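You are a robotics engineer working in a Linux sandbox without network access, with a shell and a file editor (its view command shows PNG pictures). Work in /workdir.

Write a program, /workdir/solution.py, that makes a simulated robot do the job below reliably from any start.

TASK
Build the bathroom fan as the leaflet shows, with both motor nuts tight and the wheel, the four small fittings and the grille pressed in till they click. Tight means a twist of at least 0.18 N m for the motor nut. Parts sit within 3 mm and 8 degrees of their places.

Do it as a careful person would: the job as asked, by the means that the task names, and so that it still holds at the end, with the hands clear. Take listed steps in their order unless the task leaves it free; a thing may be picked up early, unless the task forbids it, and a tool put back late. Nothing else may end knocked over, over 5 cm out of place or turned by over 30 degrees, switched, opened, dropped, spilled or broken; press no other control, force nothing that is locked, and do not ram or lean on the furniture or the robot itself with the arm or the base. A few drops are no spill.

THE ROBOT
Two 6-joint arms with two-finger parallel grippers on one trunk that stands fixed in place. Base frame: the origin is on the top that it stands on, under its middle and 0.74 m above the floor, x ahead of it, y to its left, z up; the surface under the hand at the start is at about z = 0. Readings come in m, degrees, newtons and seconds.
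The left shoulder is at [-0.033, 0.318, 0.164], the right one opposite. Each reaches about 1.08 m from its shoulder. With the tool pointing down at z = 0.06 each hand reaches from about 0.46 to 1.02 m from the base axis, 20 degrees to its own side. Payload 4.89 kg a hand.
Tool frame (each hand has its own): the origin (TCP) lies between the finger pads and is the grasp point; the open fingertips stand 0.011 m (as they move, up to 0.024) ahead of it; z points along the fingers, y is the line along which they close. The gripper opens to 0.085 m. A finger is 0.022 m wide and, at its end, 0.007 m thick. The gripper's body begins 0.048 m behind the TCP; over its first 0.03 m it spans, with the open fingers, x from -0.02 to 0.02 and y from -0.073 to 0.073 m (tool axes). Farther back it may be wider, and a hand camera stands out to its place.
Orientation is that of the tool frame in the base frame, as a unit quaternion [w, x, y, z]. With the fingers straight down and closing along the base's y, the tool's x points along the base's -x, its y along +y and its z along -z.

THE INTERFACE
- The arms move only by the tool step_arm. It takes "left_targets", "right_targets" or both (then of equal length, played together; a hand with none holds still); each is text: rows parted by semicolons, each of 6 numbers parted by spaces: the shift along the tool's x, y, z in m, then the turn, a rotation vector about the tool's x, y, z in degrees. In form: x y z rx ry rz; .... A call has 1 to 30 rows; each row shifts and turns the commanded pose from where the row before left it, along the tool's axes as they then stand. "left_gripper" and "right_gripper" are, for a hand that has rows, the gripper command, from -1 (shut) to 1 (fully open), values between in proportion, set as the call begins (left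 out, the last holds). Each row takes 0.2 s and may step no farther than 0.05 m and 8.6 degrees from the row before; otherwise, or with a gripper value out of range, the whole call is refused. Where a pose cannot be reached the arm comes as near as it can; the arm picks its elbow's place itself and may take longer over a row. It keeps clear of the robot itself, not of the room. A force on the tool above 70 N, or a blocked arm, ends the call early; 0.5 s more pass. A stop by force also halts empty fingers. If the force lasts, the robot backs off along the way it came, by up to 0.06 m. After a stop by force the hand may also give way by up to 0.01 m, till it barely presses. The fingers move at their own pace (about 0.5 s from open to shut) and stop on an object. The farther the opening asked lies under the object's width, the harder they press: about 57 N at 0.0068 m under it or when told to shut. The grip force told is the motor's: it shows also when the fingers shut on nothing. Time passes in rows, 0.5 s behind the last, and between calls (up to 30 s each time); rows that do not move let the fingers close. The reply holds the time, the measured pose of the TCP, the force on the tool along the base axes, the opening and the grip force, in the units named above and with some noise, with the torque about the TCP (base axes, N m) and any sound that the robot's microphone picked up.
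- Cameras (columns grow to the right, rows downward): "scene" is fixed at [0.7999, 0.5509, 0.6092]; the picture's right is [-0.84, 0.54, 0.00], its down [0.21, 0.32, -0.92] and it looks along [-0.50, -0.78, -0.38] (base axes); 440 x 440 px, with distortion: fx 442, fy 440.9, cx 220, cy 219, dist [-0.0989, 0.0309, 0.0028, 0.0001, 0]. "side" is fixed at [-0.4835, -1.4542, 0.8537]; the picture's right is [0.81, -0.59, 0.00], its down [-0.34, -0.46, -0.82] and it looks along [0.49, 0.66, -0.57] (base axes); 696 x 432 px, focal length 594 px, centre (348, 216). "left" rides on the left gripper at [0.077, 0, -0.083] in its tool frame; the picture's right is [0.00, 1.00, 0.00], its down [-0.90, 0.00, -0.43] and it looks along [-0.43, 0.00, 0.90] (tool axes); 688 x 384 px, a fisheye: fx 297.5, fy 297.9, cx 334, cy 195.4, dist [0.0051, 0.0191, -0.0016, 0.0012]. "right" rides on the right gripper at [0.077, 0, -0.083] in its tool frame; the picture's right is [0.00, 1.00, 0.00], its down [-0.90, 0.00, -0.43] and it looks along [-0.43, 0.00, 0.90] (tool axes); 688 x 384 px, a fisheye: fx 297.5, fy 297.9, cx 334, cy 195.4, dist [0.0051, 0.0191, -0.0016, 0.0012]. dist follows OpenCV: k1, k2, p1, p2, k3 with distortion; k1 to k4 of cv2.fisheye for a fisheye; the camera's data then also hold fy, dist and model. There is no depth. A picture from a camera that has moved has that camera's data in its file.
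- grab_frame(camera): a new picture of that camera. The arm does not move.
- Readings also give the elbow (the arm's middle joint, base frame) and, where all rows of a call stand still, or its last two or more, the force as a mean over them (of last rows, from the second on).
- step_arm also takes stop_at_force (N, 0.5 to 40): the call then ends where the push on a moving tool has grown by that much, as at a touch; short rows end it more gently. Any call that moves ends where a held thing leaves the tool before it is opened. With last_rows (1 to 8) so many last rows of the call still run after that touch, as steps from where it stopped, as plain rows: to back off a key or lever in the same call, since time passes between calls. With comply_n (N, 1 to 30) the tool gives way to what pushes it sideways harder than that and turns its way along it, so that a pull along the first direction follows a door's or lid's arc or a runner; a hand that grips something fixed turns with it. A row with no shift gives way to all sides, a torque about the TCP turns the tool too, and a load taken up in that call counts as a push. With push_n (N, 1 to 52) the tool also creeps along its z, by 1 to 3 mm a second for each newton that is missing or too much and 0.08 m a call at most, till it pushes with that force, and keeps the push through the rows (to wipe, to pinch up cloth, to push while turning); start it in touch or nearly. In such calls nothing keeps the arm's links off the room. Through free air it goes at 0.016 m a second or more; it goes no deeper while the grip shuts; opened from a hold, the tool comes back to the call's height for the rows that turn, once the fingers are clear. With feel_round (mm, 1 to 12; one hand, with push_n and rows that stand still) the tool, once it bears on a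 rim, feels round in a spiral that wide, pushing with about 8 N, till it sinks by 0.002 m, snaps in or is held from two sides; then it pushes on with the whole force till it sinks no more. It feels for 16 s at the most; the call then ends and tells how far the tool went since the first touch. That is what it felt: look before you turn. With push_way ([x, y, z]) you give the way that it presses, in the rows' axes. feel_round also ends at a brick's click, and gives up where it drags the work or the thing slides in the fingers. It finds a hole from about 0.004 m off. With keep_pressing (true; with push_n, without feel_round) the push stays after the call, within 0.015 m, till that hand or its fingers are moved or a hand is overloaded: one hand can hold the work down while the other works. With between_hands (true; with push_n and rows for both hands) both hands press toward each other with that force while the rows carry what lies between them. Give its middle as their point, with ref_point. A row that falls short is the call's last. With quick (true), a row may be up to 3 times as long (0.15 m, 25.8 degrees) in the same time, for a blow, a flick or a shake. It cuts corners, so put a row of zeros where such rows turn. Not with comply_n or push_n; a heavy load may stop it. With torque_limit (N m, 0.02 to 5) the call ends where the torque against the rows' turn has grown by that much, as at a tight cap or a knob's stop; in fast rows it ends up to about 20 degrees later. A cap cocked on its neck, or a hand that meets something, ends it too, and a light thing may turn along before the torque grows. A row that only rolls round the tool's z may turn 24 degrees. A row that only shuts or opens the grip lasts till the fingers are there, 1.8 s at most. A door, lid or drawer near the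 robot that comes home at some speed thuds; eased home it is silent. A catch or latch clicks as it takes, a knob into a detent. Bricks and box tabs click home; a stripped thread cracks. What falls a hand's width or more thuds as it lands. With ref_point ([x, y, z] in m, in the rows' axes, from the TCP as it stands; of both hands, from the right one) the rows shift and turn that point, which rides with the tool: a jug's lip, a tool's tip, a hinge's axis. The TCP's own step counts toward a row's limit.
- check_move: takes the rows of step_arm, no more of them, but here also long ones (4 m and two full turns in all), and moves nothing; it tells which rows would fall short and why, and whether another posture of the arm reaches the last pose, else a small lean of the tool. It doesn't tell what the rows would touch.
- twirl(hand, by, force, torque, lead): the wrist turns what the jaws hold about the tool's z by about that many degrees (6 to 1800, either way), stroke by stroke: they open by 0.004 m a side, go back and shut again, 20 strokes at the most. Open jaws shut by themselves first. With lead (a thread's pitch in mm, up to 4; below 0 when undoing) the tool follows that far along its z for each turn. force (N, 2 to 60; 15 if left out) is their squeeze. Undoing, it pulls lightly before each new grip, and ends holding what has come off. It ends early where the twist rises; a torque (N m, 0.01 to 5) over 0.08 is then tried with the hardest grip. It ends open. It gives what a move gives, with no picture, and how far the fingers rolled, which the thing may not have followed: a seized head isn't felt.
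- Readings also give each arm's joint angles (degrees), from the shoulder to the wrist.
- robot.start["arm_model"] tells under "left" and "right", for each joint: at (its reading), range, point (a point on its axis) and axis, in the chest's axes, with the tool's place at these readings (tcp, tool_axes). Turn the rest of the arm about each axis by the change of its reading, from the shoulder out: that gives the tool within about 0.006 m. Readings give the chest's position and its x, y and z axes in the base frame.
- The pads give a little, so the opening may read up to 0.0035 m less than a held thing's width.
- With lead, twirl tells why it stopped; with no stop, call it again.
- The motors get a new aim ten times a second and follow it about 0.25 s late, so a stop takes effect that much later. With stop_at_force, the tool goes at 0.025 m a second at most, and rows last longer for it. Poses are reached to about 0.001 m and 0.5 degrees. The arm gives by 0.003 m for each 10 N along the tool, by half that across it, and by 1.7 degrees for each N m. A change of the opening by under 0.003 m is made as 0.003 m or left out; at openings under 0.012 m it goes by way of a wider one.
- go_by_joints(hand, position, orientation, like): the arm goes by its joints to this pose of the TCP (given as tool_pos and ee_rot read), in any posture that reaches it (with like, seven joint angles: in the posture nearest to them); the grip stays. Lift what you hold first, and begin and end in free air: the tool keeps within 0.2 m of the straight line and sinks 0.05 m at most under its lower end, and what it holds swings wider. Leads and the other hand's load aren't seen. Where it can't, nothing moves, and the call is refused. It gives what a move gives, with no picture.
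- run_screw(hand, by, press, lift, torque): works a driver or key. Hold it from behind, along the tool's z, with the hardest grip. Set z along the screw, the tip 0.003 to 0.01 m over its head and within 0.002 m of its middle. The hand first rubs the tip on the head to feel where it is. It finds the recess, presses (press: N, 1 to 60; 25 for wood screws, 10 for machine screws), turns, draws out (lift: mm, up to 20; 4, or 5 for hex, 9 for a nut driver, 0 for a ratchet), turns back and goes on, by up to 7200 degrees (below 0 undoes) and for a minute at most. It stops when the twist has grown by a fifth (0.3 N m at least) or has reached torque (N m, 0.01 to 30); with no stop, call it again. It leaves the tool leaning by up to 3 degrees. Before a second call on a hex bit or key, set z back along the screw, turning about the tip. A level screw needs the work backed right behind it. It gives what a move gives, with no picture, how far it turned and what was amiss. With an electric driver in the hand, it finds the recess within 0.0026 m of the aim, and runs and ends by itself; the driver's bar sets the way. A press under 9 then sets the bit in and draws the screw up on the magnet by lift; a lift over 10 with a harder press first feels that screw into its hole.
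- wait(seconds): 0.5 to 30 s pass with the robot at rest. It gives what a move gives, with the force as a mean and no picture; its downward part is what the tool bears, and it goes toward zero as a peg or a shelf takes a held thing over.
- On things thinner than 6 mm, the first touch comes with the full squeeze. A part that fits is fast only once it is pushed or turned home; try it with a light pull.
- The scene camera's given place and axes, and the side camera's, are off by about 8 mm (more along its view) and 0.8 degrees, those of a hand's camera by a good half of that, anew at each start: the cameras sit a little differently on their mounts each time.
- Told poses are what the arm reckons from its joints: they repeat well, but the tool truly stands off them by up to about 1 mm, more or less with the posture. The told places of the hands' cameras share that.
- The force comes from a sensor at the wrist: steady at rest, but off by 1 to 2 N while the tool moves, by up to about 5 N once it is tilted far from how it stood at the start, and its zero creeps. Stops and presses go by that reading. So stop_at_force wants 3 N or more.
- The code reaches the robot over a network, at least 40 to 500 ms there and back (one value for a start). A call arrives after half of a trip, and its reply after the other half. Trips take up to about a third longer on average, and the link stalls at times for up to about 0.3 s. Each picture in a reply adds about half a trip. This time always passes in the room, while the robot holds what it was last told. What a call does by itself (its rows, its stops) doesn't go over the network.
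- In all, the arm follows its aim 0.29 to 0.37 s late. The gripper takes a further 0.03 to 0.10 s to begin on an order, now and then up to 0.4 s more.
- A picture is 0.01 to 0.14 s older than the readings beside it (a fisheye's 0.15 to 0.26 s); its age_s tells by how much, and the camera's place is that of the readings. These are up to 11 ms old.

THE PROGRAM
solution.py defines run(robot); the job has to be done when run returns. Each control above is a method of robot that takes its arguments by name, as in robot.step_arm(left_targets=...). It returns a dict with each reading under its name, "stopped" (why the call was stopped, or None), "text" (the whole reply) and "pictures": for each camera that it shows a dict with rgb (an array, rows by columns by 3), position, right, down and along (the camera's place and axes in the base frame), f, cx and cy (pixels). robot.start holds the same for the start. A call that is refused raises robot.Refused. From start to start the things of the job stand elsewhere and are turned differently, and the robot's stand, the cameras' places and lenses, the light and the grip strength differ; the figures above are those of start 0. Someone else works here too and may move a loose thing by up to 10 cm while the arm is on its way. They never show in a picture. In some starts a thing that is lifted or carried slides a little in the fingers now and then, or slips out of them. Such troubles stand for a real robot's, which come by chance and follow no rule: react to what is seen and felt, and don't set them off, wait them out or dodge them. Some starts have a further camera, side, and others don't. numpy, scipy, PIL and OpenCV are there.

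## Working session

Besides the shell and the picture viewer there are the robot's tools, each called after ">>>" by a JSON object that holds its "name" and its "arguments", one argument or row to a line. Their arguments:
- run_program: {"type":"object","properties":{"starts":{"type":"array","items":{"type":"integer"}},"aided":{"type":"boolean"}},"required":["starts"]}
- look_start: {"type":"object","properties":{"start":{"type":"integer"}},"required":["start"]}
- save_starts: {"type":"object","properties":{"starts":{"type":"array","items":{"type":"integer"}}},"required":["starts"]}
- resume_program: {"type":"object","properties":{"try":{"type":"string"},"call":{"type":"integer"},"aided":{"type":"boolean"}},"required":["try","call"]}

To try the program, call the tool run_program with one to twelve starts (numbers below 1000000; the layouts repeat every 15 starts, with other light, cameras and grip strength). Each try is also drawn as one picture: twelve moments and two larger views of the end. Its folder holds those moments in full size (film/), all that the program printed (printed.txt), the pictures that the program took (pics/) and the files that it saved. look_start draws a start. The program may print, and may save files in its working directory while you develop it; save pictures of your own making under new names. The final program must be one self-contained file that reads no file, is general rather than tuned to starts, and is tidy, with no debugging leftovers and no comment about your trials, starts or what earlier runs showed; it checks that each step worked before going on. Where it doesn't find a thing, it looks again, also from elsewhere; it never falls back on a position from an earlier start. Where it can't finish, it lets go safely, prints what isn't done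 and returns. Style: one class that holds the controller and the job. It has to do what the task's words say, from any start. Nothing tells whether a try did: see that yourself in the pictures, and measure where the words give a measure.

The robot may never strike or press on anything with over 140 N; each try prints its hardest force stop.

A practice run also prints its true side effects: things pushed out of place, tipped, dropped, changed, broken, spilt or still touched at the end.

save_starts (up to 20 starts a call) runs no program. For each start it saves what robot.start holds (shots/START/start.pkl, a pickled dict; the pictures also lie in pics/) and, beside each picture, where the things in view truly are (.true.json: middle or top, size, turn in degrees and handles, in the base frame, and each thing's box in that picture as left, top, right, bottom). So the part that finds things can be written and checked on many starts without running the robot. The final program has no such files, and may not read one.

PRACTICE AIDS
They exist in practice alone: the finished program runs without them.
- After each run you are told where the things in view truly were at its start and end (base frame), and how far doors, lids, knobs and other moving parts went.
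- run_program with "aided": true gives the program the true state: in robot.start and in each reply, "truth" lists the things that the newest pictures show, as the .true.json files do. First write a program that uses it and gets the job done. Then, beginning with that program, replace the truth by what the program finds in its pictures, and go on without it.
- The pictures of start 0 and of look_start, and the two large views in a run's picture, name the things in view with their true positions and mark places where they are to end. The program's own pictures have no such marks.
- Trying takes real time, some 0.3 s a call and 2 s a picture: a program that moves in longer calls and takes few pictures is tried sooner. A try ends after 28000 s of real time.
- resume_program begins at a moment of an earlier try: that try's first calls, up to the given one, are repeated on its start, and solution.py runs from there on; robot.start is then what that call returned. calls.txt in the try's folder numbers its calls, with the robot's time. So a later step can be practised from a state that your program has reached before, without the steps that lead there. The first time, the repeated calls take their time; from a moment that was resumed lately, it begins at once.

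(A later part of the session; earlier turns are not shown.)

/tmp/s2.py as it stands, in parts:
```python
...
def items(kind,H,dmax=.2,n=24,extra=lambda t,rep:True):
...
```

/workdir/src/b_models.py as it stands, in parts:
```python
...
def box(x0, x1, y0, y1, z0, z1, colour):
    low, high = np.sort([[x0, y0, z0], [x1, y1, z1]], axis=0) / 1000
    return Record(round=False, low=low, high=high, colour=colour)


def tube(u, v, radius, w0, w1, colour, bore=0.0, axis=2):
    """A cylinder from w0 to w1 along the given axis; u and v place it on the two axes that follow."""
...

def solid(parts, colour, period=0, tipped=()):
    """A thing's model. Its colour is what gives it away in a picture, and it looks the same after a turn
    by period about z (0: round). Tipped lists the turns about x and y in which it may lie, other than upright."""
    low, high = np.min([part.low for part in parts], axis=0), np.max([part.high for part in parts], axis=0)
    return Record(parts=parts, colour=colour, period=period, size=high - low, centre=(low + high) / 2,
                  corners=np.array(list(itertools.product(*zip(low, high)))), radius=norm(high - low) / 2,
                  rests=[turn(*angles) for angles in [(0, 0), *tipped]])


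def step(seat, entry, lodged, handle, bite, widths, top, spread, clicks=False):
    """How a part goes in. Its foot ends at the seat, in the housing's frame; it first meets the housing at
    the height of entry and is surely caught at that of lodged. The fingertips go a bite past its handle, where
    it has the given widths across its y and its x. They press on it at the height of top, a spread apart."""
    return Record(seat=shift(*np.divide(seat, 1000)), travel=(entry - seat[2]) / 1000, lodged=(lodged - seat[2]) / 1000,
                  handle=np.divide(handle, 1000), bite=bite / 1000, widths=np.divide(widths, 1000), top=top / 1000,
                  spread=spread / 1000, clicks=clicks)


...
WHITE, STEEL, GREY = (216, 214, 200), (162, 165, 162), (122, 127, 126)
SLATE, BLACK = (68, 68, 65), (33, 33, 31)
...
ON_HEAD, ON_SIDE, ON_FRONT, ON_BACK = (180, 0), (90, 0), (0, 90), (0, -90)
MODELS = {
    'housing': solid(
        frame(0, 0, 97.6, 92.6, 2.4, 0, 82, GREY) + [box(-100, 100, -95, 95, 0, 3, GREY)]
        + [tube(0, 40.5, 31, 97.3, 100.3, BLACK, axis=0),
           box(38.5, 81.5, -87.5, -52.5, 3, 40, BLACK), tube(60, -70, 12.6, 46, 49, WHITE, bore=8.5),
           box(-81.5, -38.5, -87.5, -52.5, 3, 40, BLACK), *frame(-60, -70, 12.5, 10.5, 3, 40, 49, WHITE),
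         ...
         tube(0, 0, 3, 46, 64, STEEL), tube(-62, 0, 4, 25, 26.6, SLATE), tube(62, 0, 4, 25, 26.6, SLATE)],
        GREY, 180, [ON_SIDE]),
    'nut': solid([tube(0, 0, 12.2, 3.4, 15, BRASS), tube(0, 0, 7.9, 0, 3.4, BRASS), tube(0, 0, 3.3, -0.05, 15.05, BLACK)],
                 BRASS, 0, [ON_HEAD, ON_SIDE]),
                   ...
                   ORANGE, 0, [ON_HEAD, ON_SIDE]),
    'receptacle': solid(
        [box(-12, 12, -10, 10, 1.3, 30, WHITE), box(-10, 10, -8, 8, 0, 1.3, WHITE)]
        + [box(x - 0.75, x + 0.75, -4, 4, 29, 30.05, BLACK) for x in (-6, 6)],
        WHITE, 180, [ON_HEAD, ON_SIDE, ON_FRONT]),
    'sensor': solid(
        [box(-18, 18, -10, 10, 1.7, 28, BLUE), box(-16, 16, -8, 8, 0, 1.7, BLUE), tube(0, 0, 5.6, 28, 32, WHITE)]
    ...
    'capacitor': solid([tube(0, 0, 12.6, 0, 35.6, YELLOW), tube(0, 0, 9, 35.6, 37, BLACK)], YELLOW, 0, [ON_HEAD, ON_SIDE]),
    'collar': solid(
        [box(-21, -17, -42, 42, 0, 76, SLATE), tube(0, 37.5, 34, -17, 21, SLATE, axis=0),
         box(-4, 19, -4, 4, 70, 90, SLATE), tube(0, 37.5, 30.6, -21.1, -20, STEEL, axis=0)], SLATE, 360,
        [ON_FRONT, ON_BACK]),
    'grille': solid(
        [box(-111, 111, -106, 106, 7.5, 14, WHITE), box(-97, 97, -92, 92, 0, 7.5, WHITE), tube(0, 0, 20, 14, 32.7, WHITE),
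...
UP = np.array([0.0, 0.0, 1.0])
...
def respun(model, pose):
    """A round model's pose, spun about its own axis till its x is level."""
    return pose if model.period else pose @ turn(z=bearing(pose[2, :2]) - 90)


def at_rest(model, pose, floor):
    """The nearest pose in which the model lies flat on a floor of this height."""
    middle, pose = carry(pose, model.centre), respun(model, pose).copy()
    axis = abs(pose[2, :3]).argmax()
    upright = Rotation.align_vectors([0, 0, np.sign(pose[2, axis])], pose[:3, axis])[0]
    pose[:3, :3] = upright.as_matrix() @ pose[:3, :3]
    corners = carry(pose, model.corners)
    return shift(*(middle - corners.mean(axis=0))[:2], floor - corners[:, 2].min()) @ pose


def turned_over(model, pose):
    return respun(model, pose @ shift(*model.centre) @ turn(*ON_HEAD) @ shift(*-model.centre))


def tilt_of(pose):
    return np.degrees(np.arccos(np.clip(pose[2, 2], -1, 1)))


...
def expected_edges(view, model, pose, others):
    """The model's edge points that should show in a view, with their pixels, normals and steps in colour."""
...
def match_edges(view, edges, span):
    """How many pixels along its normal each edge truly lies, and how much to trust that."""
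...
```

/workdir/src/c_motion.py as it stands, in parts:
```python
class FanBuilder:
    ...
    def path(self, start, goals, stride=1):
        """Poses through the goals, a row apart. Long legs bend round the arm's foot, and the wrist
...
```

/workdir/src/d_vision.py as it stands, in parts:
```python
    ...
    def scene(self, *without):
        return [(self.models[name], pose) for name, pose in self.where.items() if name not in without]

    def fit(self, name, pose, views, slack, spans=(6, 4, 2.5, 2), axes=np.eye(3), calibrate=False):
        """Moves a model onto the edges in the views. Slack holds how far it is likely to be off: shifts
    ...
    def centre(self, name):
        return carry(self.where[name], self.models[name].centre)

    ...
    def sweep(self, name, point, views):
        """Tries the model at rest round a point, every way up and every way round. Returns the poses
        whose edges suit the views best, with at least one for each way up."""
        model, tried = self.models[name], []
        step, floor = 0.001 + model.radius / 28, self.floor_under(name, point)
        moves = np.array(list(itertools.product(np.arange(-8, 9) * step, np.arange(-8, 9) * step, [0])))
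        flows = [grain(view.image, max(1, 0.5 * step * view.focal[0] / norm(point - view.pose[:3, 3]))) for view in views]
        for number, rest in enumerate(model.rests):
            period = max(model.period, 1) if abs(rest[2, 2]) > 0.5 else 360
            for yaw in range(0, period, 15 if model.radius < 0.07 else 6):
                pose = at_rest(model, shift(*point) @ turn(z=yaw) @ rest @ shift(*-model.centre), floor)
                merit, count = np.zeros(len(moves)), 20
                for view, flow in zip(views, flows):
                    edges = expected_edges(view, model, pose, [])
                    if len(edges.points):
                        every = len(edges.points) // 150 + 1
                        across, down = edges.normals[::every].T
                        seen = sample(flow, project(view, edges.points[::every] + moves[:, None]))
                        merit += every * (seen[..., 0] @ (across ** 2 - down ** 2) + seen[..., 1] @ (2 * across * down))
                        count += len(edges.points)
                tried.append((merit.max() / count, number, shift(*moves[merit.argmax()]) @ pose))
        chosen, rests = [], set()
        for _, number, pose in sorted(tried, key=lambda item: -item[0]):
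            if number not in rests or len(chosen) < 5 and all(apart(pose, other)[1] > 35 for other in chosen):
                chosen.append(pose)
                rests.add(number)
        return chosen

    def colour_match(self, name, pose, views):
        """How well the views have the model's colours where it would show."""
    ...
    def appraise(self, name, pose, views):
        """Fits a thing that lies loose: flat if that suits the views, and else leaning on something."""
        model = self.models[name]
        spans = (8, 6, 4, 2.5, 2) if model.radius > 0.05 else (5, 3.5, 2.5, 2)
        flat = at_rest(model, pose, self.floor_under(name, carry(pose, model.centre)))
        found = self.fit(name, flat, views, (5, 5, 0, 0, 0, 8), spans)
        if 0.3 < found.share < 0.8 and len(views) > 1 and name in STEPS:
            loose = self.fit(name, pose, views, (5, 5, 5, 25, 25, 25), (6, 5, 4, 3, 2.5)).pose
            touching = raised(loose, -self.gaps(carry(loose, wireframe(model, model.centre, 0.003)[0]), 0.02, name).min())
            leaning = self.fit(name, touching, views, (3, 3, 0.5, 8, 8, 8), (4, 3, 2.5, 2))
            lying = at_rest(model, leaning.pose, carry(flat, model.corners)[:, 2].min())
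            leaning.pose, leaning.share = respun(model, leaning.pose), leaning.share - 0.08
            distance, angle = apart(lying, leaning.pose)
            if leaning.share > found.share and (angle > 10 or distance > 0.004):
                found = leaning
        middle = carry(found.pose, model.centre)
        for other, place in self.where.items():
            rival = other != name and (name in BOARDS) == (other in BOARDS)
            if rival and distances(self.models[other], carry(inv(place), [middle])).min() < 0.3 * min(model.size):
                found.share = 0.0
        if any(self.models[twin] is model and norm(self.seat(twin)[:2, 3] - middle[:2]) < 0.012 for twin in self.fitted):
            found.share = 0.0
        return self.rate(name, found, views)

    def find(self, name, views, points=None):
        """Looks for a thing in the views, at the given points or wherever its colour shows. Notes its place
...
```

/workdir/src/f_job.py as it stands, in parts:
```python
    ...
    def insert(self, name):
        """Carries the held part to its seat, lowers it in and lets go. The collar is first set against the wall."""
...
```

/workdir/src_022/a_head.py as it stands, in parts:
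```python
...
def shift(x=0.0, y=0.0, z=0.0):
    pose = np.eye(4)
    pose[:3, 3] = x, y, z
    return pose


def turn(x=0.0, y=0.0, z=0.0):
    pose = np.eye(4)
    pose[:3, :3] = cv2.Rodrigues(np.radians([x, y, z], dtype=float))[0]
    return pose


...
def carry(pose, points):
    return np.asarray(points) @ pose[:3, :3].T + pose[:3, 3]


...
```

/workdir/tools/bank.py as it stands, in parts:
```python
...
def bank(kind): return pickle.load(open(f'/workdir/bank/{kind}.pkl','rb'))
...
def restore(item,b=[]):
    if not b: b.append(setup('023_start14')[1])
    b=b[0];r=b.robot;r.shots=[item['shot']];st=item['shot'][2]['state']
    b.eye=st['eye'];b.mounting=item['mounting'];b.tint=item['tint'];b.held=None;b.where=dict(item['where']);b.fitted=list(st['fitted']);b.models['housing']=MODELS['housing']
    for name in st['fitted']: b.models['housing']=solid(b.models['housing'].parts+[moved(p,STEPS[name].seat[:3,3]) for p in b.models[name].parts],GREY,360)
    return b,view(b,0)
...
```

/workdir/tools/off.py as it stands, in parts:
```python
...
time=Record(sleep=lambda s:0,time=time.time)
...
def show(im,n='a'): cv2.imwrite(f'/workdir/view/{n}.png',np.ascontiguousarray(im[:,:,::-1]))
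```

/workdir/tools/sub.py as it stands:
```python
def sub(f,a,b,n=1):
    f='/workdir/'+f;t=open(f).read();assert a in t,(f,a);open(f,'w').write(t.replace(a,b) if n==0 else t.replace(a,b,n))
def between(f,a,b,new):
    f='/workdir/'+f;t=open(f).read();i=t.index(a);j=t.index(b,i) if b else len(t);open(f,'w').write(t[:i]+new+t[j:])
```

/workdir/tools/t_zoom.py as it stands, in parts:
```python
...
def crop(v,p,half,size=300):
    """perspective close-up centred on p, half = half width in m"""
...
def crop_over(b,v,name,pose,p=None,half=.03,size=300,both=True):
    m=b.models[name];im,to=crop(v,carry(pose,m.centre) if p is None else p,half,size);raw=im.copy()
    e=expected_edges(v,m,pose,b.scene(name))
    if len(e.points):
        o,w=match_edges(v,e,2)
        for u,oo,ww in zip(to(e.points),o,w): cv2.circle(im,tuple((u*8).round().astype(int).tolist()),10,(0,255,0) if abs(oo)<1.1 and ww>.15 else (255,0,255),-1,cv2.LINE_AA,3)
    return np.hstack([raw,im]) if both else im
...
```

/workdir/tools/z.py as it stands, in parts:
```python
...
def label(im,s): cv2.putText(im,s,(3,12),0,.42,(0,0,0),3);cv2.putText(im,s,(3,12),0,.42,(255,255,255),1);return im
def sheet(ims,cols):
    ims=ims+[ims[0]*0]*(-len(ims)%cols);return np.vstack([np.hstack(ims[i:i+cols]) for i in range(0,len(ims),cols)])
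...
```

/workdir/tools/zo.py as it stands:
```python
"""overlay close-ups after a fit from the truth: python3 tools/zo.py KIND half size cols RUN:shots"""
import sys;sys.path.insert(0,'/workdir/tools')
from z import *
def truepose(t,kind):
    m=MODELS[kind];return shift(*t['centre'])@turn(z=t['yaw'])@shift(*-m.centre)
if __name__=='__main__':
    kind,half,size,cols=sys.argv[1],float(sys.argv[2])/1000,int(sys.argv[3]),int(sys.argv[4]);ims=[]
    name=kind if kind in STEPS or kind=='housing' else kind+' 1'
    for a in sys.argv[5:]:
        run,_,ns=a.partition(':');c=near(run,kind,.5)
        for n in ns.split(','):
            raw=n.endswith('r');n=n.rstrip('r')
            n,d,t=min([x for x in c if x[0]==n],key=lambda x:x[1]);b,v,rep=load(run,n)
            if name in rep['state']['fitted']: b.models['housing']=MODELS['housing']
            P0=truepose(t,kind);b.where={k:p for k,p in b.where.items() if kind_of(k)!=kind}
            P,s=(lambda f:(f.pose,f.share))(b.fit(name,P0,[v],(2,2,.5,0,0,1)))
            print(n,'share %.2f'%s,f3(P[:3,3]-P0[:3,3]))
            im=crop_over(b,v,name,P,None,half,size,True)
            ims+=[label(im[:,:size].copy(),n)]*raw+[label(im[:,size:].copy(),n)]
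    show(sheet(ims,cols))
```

```bash
cd /workdir && cp -r src src_023 && cat tools/t_zoom.py tools/sub.py build.py && export OMP_NUM_THREADS=1 && python3 - <<'E'
import sys;sys.path.insert(0,'/workdir/tools')
from bank import *
B=bank('collar')
for i,it in enumerate(B): print(i,it['run'],it['n'],np.round(it['t']['centre'],3),it['t'].get('tilt'),it['t']['yaw'],it['t'].get('size'))
E
```

```text
import sys;sys.path.insert(0,'/workdir/tools')
from off import *
def crop(v,p,half,size=300):
    """perspective close-up centred on p, half = half width in m"""
    o=v.pose[:3,3];z=unit(p-o);x=unit(np.cross(v.pose[:3,1],z));y=np.cross(z,x)
    g=(np.mgrid[0:size,0:size][::-1].transpose(1,2,0)+.5)/size*2-1
    px=project(v,p+half*(g[...,:1]*x+g[...,1:]*y)).astype(np.float32)
    im=np.clip(255*(np.maximum(cv2.remap(v.image,px[...,0],px[...,1],cv2.INTER_CUBIC),0)/255)**.7,0,255).astype(np.uint8)
    def to(P):
        d=P-o;d=d/(d@z)[:,None]*norm(p-o);return (np.c_[d@x,d@y]/half+1)/2*size-.5
    return im,to
def crop_over(b,v,name,pose,p=None,half=.03,size=300,both=True):
    m=b.models[name];im,to=crop(v,carry(pose,m.centre) if p is None else p,half,size);raw=im.copy()
    e=expected_edges(v,m,pose,b.scene(name))
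    if len(e.points):
        o,w=match_edges(v,e,2)
        for u,oo,ww in zip(to(e.points),o,w): cv2.circle(im,tuple((u*8).round().astype(int).tolist()),10,(0,255,0) if abs(oo)<1.1 and ww>.15 else (255,0,255),-1,cv2.LINE_AA,3)
    return np.hstack([raw,im]) if both else im
if __name__=='__main__':
    rowsl=[]
    for s,k in ((4,5),(6,7),(2,8)):
        r,b=setup(f'016_start{s}');b.mounting,P=pickle.load(open(f'view/cal_{s}.pkl','rb'));v=view(b,k)
        rowsl.append(np.hstack([crop_over(b,v,'housing',P,carry(P,np.array(p)/1000),.035,300,False) for p in ((60,-70,35),(-60,-70,35),(60,70,35),(-60,70,35),(62,0,30))]))
    show(np.vstack(rowsl))
def sub(f,a,b,n=1):
    f='/workdir/'+f;t=open(f).read();assert a in t,(f,a);open(f,'w').write(t.replace(a,b) if n==0 else t.replace(a,b,n))
def between(f,a,b,new):
    f='/workdir/'+f;t=open(f).read();i=t.index(a);j=t.index(b,i) if b else len(t);open(f,'w').write(t[:i]+new+t[j:])
import sys,glob,pickle,base64,re,types
s=''.join(open(f).read() for f in sorted(glob.glob('/workdir/src/*.py')))
if len(sys.argv)>1:
    s+='\n\n'+open('/workdir/dev/base.py').read()
    for a in sys.argv[1:]:
        if a[0]=='@':
            run,n=a[1:].split(':');rep=[x[2] for x in pickle.load(open(glob.glob(f'/workdir/runs/{run}*/shots.pkl')[0],'rb')) if int(x[0])<=int(n) and 'state' in x[2]][-1]
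            rep={k:v for k,v in rep.items() if k in('state','arm_model','chest position')}
            s+='\n\nSTATE=pickle.loads(__import__("base64").b64decode(%r))\n'%base64.b64encode(pickle.dumps(rep))
        else: s+='\n\n'+(open(f'/workdir/dev/{a}.py').read() if '=' not in a else a+'\n')
open('/workdir/solution.py','w').write(s)
compile(s,'solution.py','exec')
0 022_start0 444 [ 0.44  -0.949  0.051] 0 -124.0 [0.042, 0.084, 0.09]
1 022_start0 480 [ 0.355 -0.687  0.048] 1 -86.0 [0.042, 0.084, 0.09]
2 022_start0 483 [ 0.355 -0.687  0.048] 1 -86.0 [0.042, 0.084, 0.09]
3 022_start1 373 [ 0.441 -0.959  0.051] 0 -88.0 [0.042, 0.084, 0.09]
4 022_start1 495 [ 0.441 -0.959  0.051] 0 -88.0 [0.042, 0.084, 0.09]
5 022_start1 506 [ 0.441 -0.959  0.051] 0 -88.0 [0.042, 0.084, 0.09]
6 022_start13 446 [ 0.41  -0.951  0.051] 0 -88.0 [0.042, 0.084, 0.09]
7 022_start13 474 [ 0.426 -0.637  0.048] 2 -17.0 [0.042, 0.084, 0.09]
8 022_start14 2301 [ 0.432 -0.959  0.051] 0 -90.0 [0.042, 0.084, 0.09]
9 022_start14 2328 [ 0.406 -0.67   0.048] 2 -40.0 [0.042, 0.084, 0.09]
10 022_start2 408 [ 0.427 -0.976  0.051] 0 1.0 [0.042, 0.084, 0.09]
11 022_start2 478 [ 0.427 -0.976  0.051] 0 1.0 [0.042, 0.084, 0.09]
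12 022_start2 512 [ 0.335 -0.722  0.048] 2 -94.0 [0.042, 0.084, 0.09]
13 022_start3 401 [ 0.453 -0.975  0.051] 0 70.0 [0.042, 0.084, 0.09]
14 022_start3 451 [ 0.453 -0.975  0.051] 0 70.0 [0.042, 0.084, 0.09]
15 022_start3 480 [ 0.441 -0.555  0.048] 2 23.0 [0.042, 0.084, 0.09]
16 022_start4 490 [ 0.423 -0.99   0.051] 0 -67.0 [0.042, 0.084, 0.09]
17 022_start4 540 [ 0.423 -0.99   0.051] 0 -67.0 [0.042, 0.084, 0.09]
18 022_start4 578 [ 0.187 -0.555  0.048] 2 168.0 [0.042, 0.084, 0.09]
19 022_start6 413 [ 0.416 -0.974  0.051] 0 1.0 [0.042, 0.084, 0.09]
20 022_start6 417 [ 0.416 -0.974  0.051] 0 1.0 [0.042, 0.084, 0.09]
21 022_start6 432 [ 0.416 -0.974  0.051] 0 1.0 [0.042, 0.084, 0.09]
22 022_start6 563 [ 0.256 -0.544  0.048] 2 150.0 [0.042, 0.084, 0.09]
23 022_start7 296 [ 0.408 -0.93   0.051] 0 94.0 [0.042, 0.084, 0.09]
24 022_start7 515 [ 0.374 -0.711  0.048] 2 -88.0 [0.042, 0.084, 0.09]
25 022_start7 518 [ 0.374 -0.711  0.048] 2 -88.0 [0.042, 0.084, 0.09]
26 023_start1 758 [ 0.441 -0.959  0.051] 0 -88.0 [0.042, 0.084, 0.09]
27 023_start1 834 [ 0.441 -0.959  0.051] 0 -88.0 [0.042, 0.084, 0.09]
28 023_start1 851 [ 0.457 -0.742  0.031] 101 92.0 [0.042, 0.084, 0.09]
29 023_start1 855 [ 0.457 -0.742  0.031] 101 92.0 [0.042, 0.084, 0.09]
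30 023_start1 858 [ 0.457 -0.742  0.031] 101 92.0 [0.042, 0.084, 0.09]
31 023_start1 1019 [ 0.457 -0.742  0.031] 101 92.0 [0.042, 0.084, 0.09]
32 023_start10 489 [ 0.452 -0.999  0.051] 0 -110.0 [0.042, 0.084, 0.09]
33 023_start10 492 [ 0.452 -0.999  0.051] 0 -110.0 [0.042, 0.084, 0.09]
34 023_start10 522 [ 0.418 -0.65   0.048] 2 -25.0 [0.042, 0.084, 0.09]
35 023_start11 411 [ 0.396 -0.993  0.051] 0 -108.0 [0.042, 0.084, 0.09]
36 023_start11 441 [ 0.396 -0.993  0.051] 0 -108.0 [0.042, 0.084, 0.09]
37 023_start11 495 [ 0.4   -0.884  0.044] 90 21.0 [0.042, 0.084, 0.09]
38 023_start11 498 [ 0.4   -0.884  0.044] 90 21.0 [0.042, 0.084, 0.09]
39 023_start11 583 [ 0.4   -0.884  0.044] 90 21.0 [0.042, 0.084, 0.09]
40 023_start12 678 [ 0.462 -0.976  0.051] 0 -66.0 [0.042, 0.084, 0.09]
41 023_start12 710 [ 0.183 -0.62   0.048] 1 -161.0 [0.042, 0.084, 0.09]
42 023_start14 457 [ 0.432 -0.959  0.051] 0 -90.0 [0.042, 0.084, 0.09]
43 023_start14 487 [ 0.406 -0.67   0.048] 2 -40.0 [0.042, 0.084, 0.09]
44 023_start17 432 [ 0.426 -0.976  0.051] 0 1.0 [0.042, 0.084, 0.09]
45 023_start17 436 [ 0.426 -0.976  0.051] 0 1.0 [0.042, 0.084, 0.09]
46 023_start17 440 [ 0.426 -0.976  0.051] 0 1.0 [0.042, 0.084, 0.09]
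47 023_start17 458 [ 0.426 -0.976  0.051] 0 1.0 [0.042, 0.084, 0.09]
48 023_start17 572 [ 0.335 -0.723  0.048] 2 -95.0 [0.042, 0.084, 0.09]
49 023_start17 606 [ 0.335 -0.723  0.048] 2 -95.0 [0.042, 0.084, 0.09]
50 023_start19 718 [ 0.423 -0.99   0.051] 0 -67.0 [0.042, 0.084, 0.09]
51 023_start19 759 [ 0.187 -0.552  0.048] 1 168.0 [0.042, 0.084, 0.09]
52 023_start21 439 [ 0.416 -0.974  0.051] 0 1.0 [0.042, 0.084, 0.09]
53 023_start21 496 [ 0.416 -0.974  0.051] 0 1.0 [0.042, 0.084, 0.09]
54 023_start21 530 [ 0.256 -0.542  0.048] 2 149.0 [0.042, 0.084, 0.09]
55 023_start5 585 [ 0.438 -0.96   0.051] 0 27.0 [0.042, 0.084, 0.09]
56 023_start5 612 [ 0.251 -0.537  0.048] 2 150.0 [0.042, 0.084, 0.09]
57 023_start5 615 [ 0.251 -0.537  0.048] 2 150.0 [0.042, 0.084, 0.09]
58 023_start8 484 [ 0.419 -0.972  0.051] 0 -66.0 [0.042, 0.084, 0.09]
59 023_start8 513 [ 0.314 -0.516  0.048] 1 93.0 [0.042, 0.084, 0.09]
60 023_start9 1157 [ 0.406 -0.951  0.051] 0 144.0 [0.042, 0.084, 0.09]
61 023_start9 1160 [ 0.406 -0.951  0.051] 0 144.0 [0.042, 0.084, 0.09]
62 023_start9 1170 [ 0.405 -0.952  0.051] 0 143.0 [0.042, 0.084, 0.09]
63 023_start9 1191 [ 0.378 -0.478  0.048] 1 76.0 [0.042, 0.084, 0.09]
```

```bash
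cd /workdir && export OMP_NUM_THREADS=1 && python3 - <<'E'
import sys;sys.path.insert(0,'/workdir/tools')
from bank import *
B=bank('collar');ims=[]
for i in (28,29,30,31,37,38,39,44,45,46,60,61):
    it=B[i];b,v=restore(it)
    ims.append(label(crop(v,np.array(it['t']['centre']),.075,300)[0],f"{i} t{it['t'].get('tilt')}"))
show(sheet(ims,4))
E
```

```text
(no output)
```

View /workdir/view/a.png

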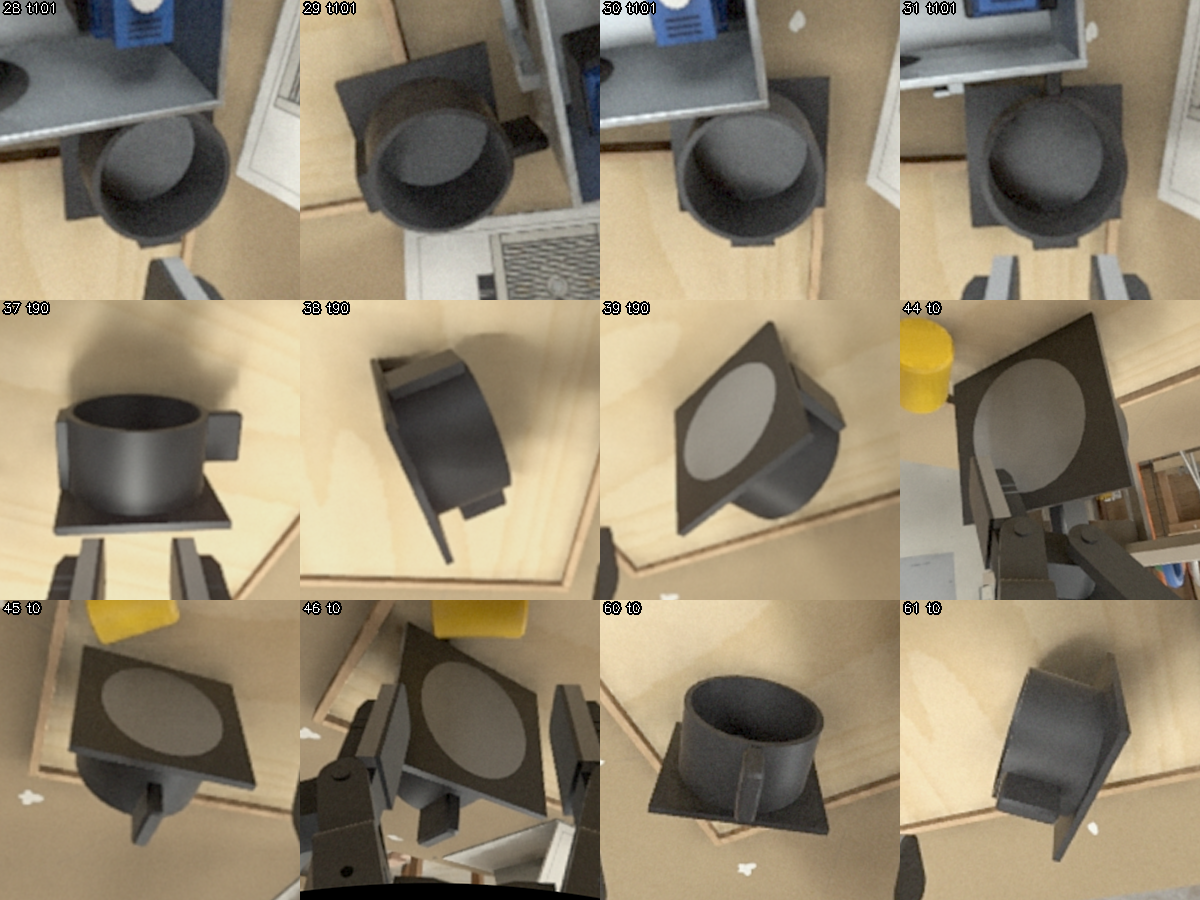

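```bash
cd /workdir && export OMP_NUM_THREADS=1 && python3 - <<'E'
import sys;sys.path.insert(0,'/workdir/tools')
from sub import *
f='src/b_models.py'
between(f,'def solid(','def step(','''def solid(parts, colour, period=0, tipped=()):
    """A thing's model. Its colour is what gives it away in a picture, and it looks the same after a turn
    by period about z (0: round). Tipped lists the turns about x, then y, in which it may lie other than upright."""
    low, high = np.min([part.low for part in parts], axis=0), np.max([part.high for part in parts], axis=0)
    return Record(parts=parts, colour=colour, period=period, size=high - low, centre=(low + high) / 2,
                  corners=np.array(list(itertools.product(*zip(low, high)))), radius=norm(high - low) / 2,
                  rests=[turn(y=y) @ turn(x=x) for x, y in [(0, 0), *tipped]])


''')
sub(f,'''        GREY, 180, [ON_SIDE]),
    'nut\'''','''        GREY, 180, [ON_SIDE, (128, 0)]),
    'nut\'''')
between(f,"    'receptacle': solid(","    'sensor': solid(",'''    'receptacle': solid(
        [box(-12, 12, -9.8, 9.8, 0, 30, WHITE)] + [box(x - 0.75, x + 0.75, -4, 4, 29, 30.05, BLACK) for x in (-5.8, 5.8)],
        WHITE, 180, [ON_HEAD, ON_SIDE, ON_FRONT]),
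''')
between(f,"    'collar': solid(","    'grille': solid(",'''    'collar': solid(
        [box(-21, -17, -42, 42, 0, 76, SLATE), tube(0, 37.5, 34, -17, 21, SLATE, bore=31, axis=0),
         box(-17, 21, -10, 10, 0, 4.5, SLATE), box(-4, 19, -4, 4, 70, 90, SLATE),
         tube(0, 37.5, 30.6, -21.1, -16.9, GREY, axis=0)], SLATE, 360, [ON_FRONT, ON_BACK, (90, 12), (-90, 12)]),
''')
between(f,'def at_rest(','def turned_over','''def bottom(model, pose):
    """The height of a model's lowest point."""
    def depth(part):
        spans = abs(pose[2, :3]) * (part.high - part.low) / 2
        return norm(spans[part.order[:2]]) + spans[part.order[2]] if part.round else spans.sum()
    return min(carry(pose, (part.low + part.high) / 2)[2] - depth(part) for part in model.parts)


def at_rest(model, pose, floor):
    """The nearest pose in which the model lies at rest on a floor of this height."""
    middle, pose = carry(pose, model.centre), respun(model, pose).copy()
    ups = [(rest @ turn(z=spin))[2, :3] for rest in model.rests for spin in range(0, 360, model.period or 360)]
    ups += [axis for axis in np.vstack([np.eye(3), -np.eye(3)]) if max(np.dot(ups, axis)) < 0.95]
    up = max(ups, key=lambda way: way @ pose[2, :3])
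    pose[:3, :3] = Rotation.align_vectors(UP, pose[:3, :3] @ up)[0].as_matrix() @ pose[:3, :3]
    return shift(*(middle - carry(pose, model.centre))[:2], floor - bottom(model, pose)) @ pose


''')
sub('src/d_vision.py',"abs(rest[2, 2]) > 0.5 else 360","abs(rest[2, 2]) > 0.9 else 360")
sub('src/d_vision.py',"carry(flat, model.corners)[:, 2].min())","bottom(model, flat))")
E
cat tools/off.py; cat > /tmp/c1.py <<'E'
import sys;sys.path.insert(0,'/workdir/tools')
from bank import *
B=bank('collar');ims=[]
for i in (28,29,30,31,37,38,39,44,45,46,60,61):
    it=B[i];b,v=restore(it);c=np.array(it['t']['centre'])
    t0=time.time();m=b.find('collar',[v],[c]);P=b.where.get('collar')
    print(i,'%.2f'%m,None if P is None else (np.round(1000*(b.centre('collar')-c),1),round(tilt_of(P))),'%.1fs'%(time.time()-t0))
    ims.append(label(crop(v,c,.075,300)[0] if P is None else crop_over(b,v,'collar',P,c,.075,300,False),f"{i} t{it['t'].get('tilt')}"))
show(sheet(ims,4))
E
python3 /tmp/c1.py
```

```text
"""offline harness: replays stored pictures through the program's vision"""
import sys,glob,pickle,time,numpy as np,cv2
import os
os.system("rm -f /workdir/view/a.png")
src=''.join(open(f).read() for f in sorted(glob.glob('/workdir/src/*.py')))
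exec(compile(src,'sol','exec'),globals())
time=Record(sleep=lambda s:0,time=time.time)
def f3(v,k=1000,n=1): return '['+' '.join('%.*f'%(n,x*k) for x in np.ravel(v))+']'
class Fake:
    def __init__(s,run):
        s.shots=[x for x in pickle.load(open(glob.glob(f'/workdir/runs/{run}/shots.pkl')[0] if glob.glob(f'/workdir/runs/{run}/shots.pkl') else glob.glob(f'/workdir/runs/{run}*/shots.pkl')[0],'rb'))]
        s.start={**s.shots[0][2],'pictures':{'right':s.shots[0][1]}}; s.k=0
    def grab_frame(s,camera):
        n,p,r=s.shots[s.k]; return {**r,'pictures':{'right':p}}
    def index(s,n): return [x[0] for x in s.shots].index(str(n))
def setup(run):
    r=Fake(run);return r,FanBuilder(r)
def view(b,k):
    b.robot.k=k;return b.snapshot()
KIND={'fan housing':'housing','motor mount':'mount','fan motor':'motor','duct collar':'collar','motor nut':'nut','motor capacitor':'capacitor','blower wheel':'wheel','fan grille':'grille','fan receptacle':'receptacle','cable gland':'gland','humidity sensor':'sensor','fan parts board':'board','fan grille board':'board'}
def truths(r,ks=None):
    out=[]
    for k,(n,p,rep) in enumerate(r.shots):
        if ks is not None and k not in ks: continue
        for t in rep.get('truth',[]):
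            if t['name'] in KIND and not any(o['name']==t['name'] and norm(np.subtract(o['centre'],t['centre']))<.008 for o in out): out.append({**t,'kind':KIND[t['name']]})
    return out
def tpose(t):
    m=MODELS[t['kind']];return shift(*t['centre'])@turn(z=t['yaw'])@shift(*-m.centre)
def overlay(b,v,names=None,z=2,mask=True):
    im=cv2.resize(np.clip(255*(v.image/255)**.8,0,255).astype(np.uint8),None,fx=z,fy=z,interpolation=cv2.INTER_CUBIC)
    if mask: im[cv2.morphologyEx(cv2.resize(v.clear,None,fx=z,fy=z,interpolation=0),cv2.MORPH_GRADIENT,np.ones((2,2)))>0]=(0,255,255)
    for n in names or b.where:
        e=expected_edges(v,b.models[n],b.where[n],b.scene(n))
        if len(e.points)==0: continue
        o,w=match_edges(v,e,2)
        for u,oo,ww in zip(e.pixels,o,w): cv2.circle(im,tuple((((u+.5)*z-.5)*8).round().astype(int).tolist()),8,(0,255,0) if abs(oo)<1.1 and ww>.15 else (255,0,255),-1,cv2.LINE_AA,3)
    return im
def show(im,n='a'): cv2.imwrite(f'/workdir/view/{n}.png',np.ascontiguousarray(im[:,:,::-1]))
28 0.52 None 3.7s
29 0.35 None 1.5s
30 0.53 None 3.0s
31 0.52 None 2.9s
37 0.81 (array([-0.4, -0.7, -0.4]), 90) 1.1s
38 0.78 (array([-0.7, -0.4, -0.4]), 90) 1.0s
39 0.91 (array([-1.4, -0.9, -0.4]), 90) 1.0s
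44 0.53 None 2.0s
45 0.58 None 2.1s
46 0.49 None 1.8s
60 0.77 (array([-0.5, -0.9, -0. ]), 0) 1.0s
61 0.86 (array([-0.5, -0.5, -0. ]), 0) 1.0s
```

View /workdir/view/a.png

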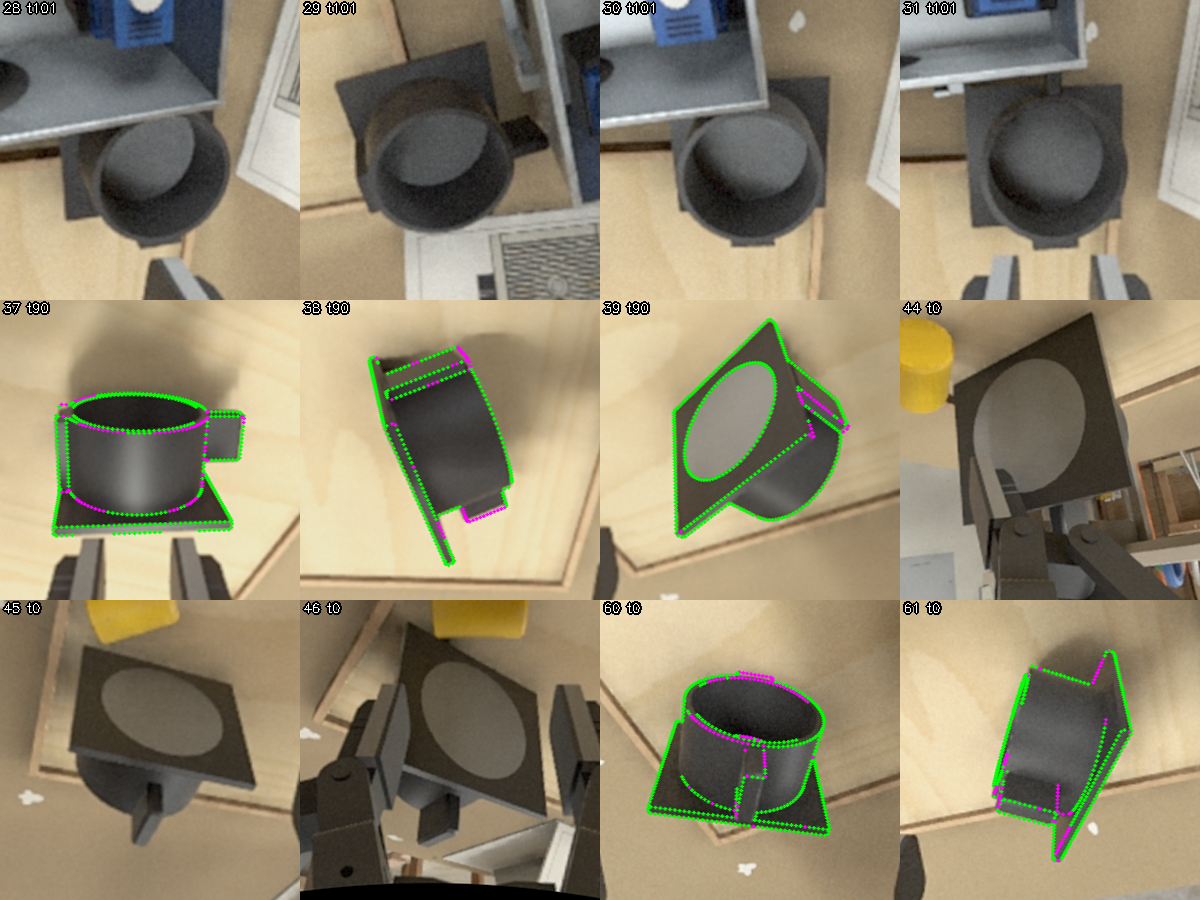

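```bash
cd /workdir && export OMP_NUM_THREADS=1 && cat tools/shape.py; cat > /tmp/c2.py <<'E'
import sys;sys.path.insert(0,'/workdir/tools')
from bank import *
B=bank('collar');ims=[]
for i in (44,45,46,37,38,39,60,61):
    it=B[i];b,v=restore(it);c=np.array(it['t']['centre']);m=MODELS['collar']
    if it['t']['tilt']==0: P=shift(*c)@turn(z=it['t']['yaw'])@shift(*-m.centre)
    else: b.find('collar',[v],[c]);P=b.where.pop('collar')
    f=b.appraise('collar',P,[v]);print(i,'share %.2f col %.2f merit %.2f'%(f.share,b.colour_match('collar',f.pose,[v]),f.merit),np.round(1000*(carry(f.pose,m.centre)-c),1),list(b.where))
    ims.append(label(crop_over(b,v,'collar',f.pose,c,.065,400,False),str(i)))
show(sheet(ims,4))
E
python3 /tmp/c2.py
```

```text
"""shape fit on stored close-ups"""
import sys;sys.path.insert(0,'/workdir/tools')
from zo import *
def gather(kind,runs,dmax,test=lambda t,rep:True,every=1):
    out=[]
    for run in runs:
        for n,d,t in near(run,kind,dmax)[::every]:
            r,b=RUNS[run];rep=r.shots[r.index(n)][2]
            if not test(t,rep): continue
            b,v,rep=load(run,n);c=np.array(t['centre'])
            if sample(v.clear,project(v,c[None])[None])[0,0]<.99: continue
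            out.append(Record(b=b,v=v,t=t,n=n,run=run,where={k:p for k,p in b.where.items() if kind_of(k)!=kind},H=b.models['housing']))
    return out
def cost(name,model,items,slack=(2,2,.3,0,0,2),spans=(4,2.5,2)):
    tot=[];sh=[]
    for it in items:
        b=it.b;b.where=it.where;b.models['housing']=it.H;b.models[name]=model
        P,s=(lambda f:(f.pose,f.share))(b.fit(name,it.P,[it.v],slack,spans));e=expected_edges(it.v,model,P,b.scene(name));it.fit=P
        if len(e.points)<8: continue
        o,w=match_edges(it.v,e,2);w=np.minimum(3*w,1);tot.append(np.mean(w*np.minimum(o**2,1.5)+(1-w)*1.5));sh.append(s)
    return np.mean(tot),np.mean(sh)
def optimise(name,make,p,items,steps=(.6,.3,.15),**k):
    p=dict(p);best=cost(name,make(**p),items,**k);print('start',best)
    for it in items: it.P=it.fit
    for st in steps:
        for key in p:
            for sgn in (1,-1):
                moved_=False
                while True:
                    q={**p,key:p[key]+sgn*st};c=cost(name,make(**q),items,**k)
                    if c[0]<best[0]-1e-3: p,best,moved_=q,c,True
                    else: break
                if moved_: break
        print(st,{k_:round(v,2) for k_,v in p.items()},np.round(best,3),flush=True)
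    cost(name,make(**p),items,**k)
    return p
def showfit(name,model,items,half,size=200,cols=6):
    ims=[]
    for it in items:
        it.b.where=it.where;it.b.models[name]=model;it.b.models['housing']=it.H
        ims.append(label(crop_over(it.b,it.v,name,it.fit,None,half,size,False),it.run[-2:]+':'+it.n))
    show(sheet(ims,cols))
44 share 0.89 col 0.27 merit 0.53 [-1.7  1.5 -0. ] ['foot', 'housing', 'board 1', 'board 2', 'grille', 'capacitor']
45 share 0.94 col 0.27 merit 0.58 [-0.5  0.  -0. ] ['foot', 'housing', 'board 1', 'board 2', 'grille', 'capacitor']
46 share 0.93 col 0.24 merit 0.49 [-0.8  0.3 -0. ] ['foot', 'housing', 'board 1', 'board 2', 'grille', 'capacitor']
37 share 0.80 col 0.63 merit 0.81 [-0.4 -0.7 -0.4] ['foot', 'housing', 'board 1', 'board 2', 'grille']
38 share 0.78 col 0.60 merit 0.78 [-0.7 -0.4 -0.4] ['foot', 'housing', 'board 1', 'board 2', 'grille']
39 share 0.91 col 0.59 merit 0.91 [-1.4 -0.9 -0.4] ['foot', 'housing', 'board 1', 'board 2', 'grille']
60 share 0.77 col 0.55 merit 0.76 [-0.5 -0.9 -0. ] ['foot', 'housing', 'board 1', 'board 2', 'grille']
61 share 0.82 col 0.81 merit 0.86 [-0.5 -0.5 -0. ] ['foot', 'housing', 'board 1', 'board 2', 'grille']
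```

View /workdir/view/a.png

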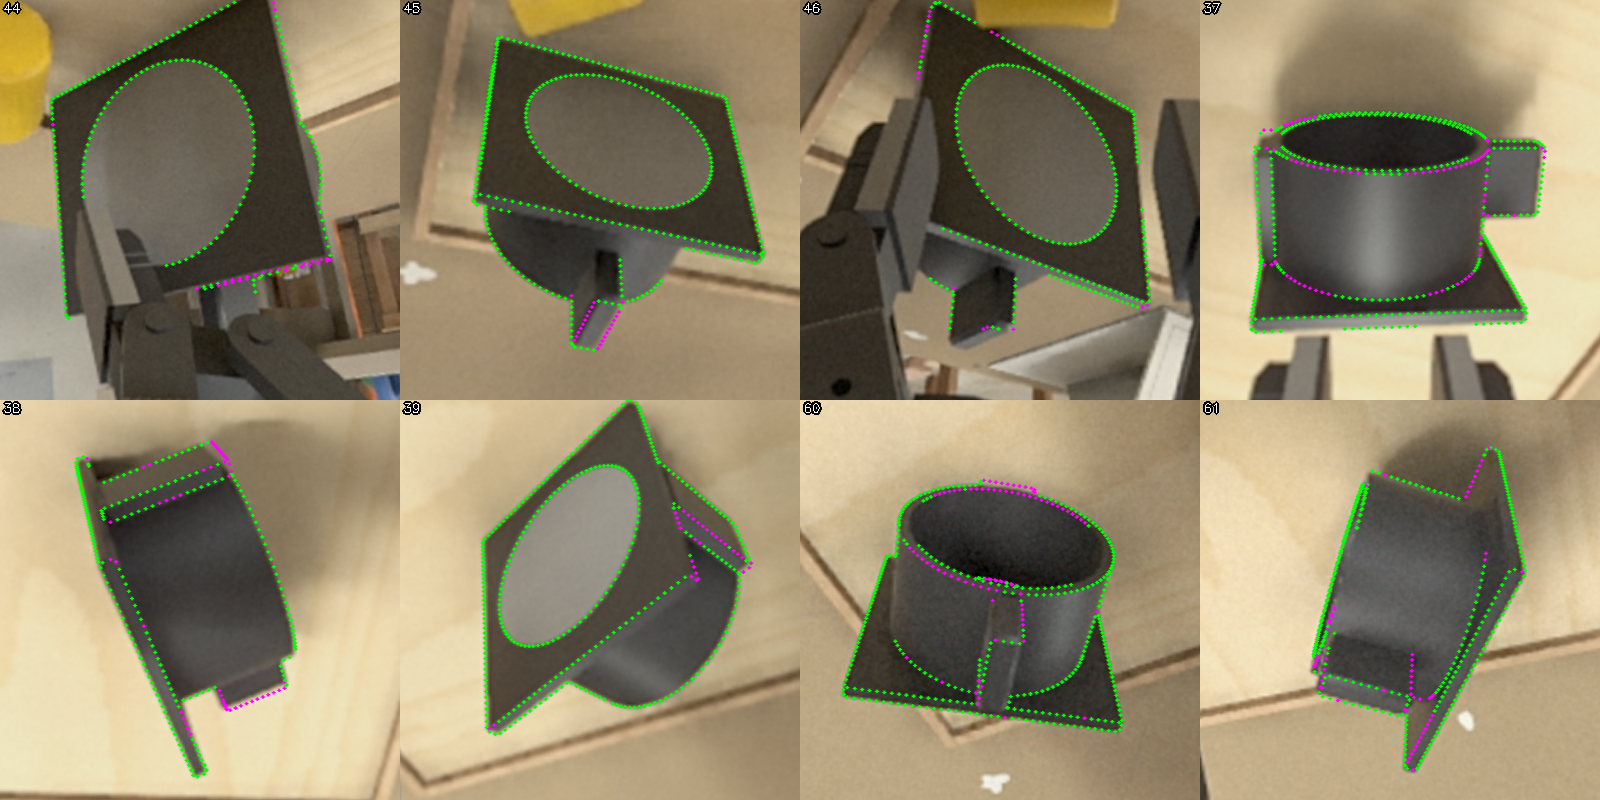

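```bash
cd /workdir && export OMP_NUM_THREADS=1 && cat > /tmp/c3.py <<'E'
import sys;sys.path.insert(0,'/workdir/tools')
from bank import *
import copy
B=bank('collar');items=[]
for i in (37,38,39,60,61,45,44,0,3,4,10,11,16,19,20,26,32,33,35,40,52,55,58):
    it=B[i];b,v=restore(it);c=np.array(it['t']['centre']);m=MODELS['collar']
    if it['t']['tilt']==0: P=shift(*c)@turn(z=it['t']['yaw'])@shift(*-m.centre)
    else: b.find('collar',[v],[c]);P=b.where.pop('collar')
    items.append((copy.copy(b.where),b.models['housing'],v,P))
def make(fx=21,fy=10,fz=4.5,f0=-4,f1=19,fh=90,fw=4,R=34,r=31,x1=21,cz=37.5,px=-17,ph=76,d=30.6):
    return solid([box(-21,px,-42,42,0,ph,SLATE),tube(0,cz,R,px,x1,SLATE,bore=r,axis=0),box(px,fx,-fy,fy,0,fz,SLATE),box(f0,f1,-fw,fw,70,fh,SLATE),tube(0,cz,d,-21.1,px+.1,GREY,axis=0)],SLATE,360)
def cost(model):
    tot=[]
    for w,H,v,P in items:
        b.where=w;b.models['housing']=H;b.models['collar']=model
        P=b.fit('collar',P,[v],(2,2,.5,0,0,2),(4,2.5,2)).pose;e=expected_edges(v,model,P,b.scene('collar'))
        o,ww=match_edges(v,e,2);ww=np.minimum(3*ww,1);tot.append(np.mean(ww*np.minimum(o**2,1.5)+(1-ww)*1.5))
    return np.mean(tot)
p=dict(fx=19,fy=10,fz=4.5,f0=-4,f1=19,fh=90,R=34,r=31,x1=21,cz=37.5,px=-17,ph=76,d=30.6);best=cost(make(**p));print(best)
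for st in (1,.4):
    for k in p:
        for s in (1,-1):
            mv=False
            while True:
                q={**p,k:p[k]+s*st};c=cost(make(**q))
                if c<best-1e-3: p,best,mv=q,c,True
                else: break
            if mv: break
    print(st,p,best,flush=True)
E
python3 /tmp/c3.py
```

```text
0.3253554402548863
1 {'fx': 19, 'fy': 11, 'fz': 4.5, 'f0': -5, 'f1': 19, 'fh': 89, 'R': 34, 'r': 31, 'x1': 21, 'cz': 37.5, 'px': -17, 'ph': 75, 'd': 30.6} 0.3039620266943097
0.4 {'fx': 19, 'fy': 11, 'fz': 4.5, 'f0': -5, 'f1': 19, 'fh': 88.6, 'R': 34, 'r': 30.6, 'x1': 21, 'cz': 37.5, 'px': -17, 'ph': 75.4, 'd': 30.6} 0.2886308694116724
```

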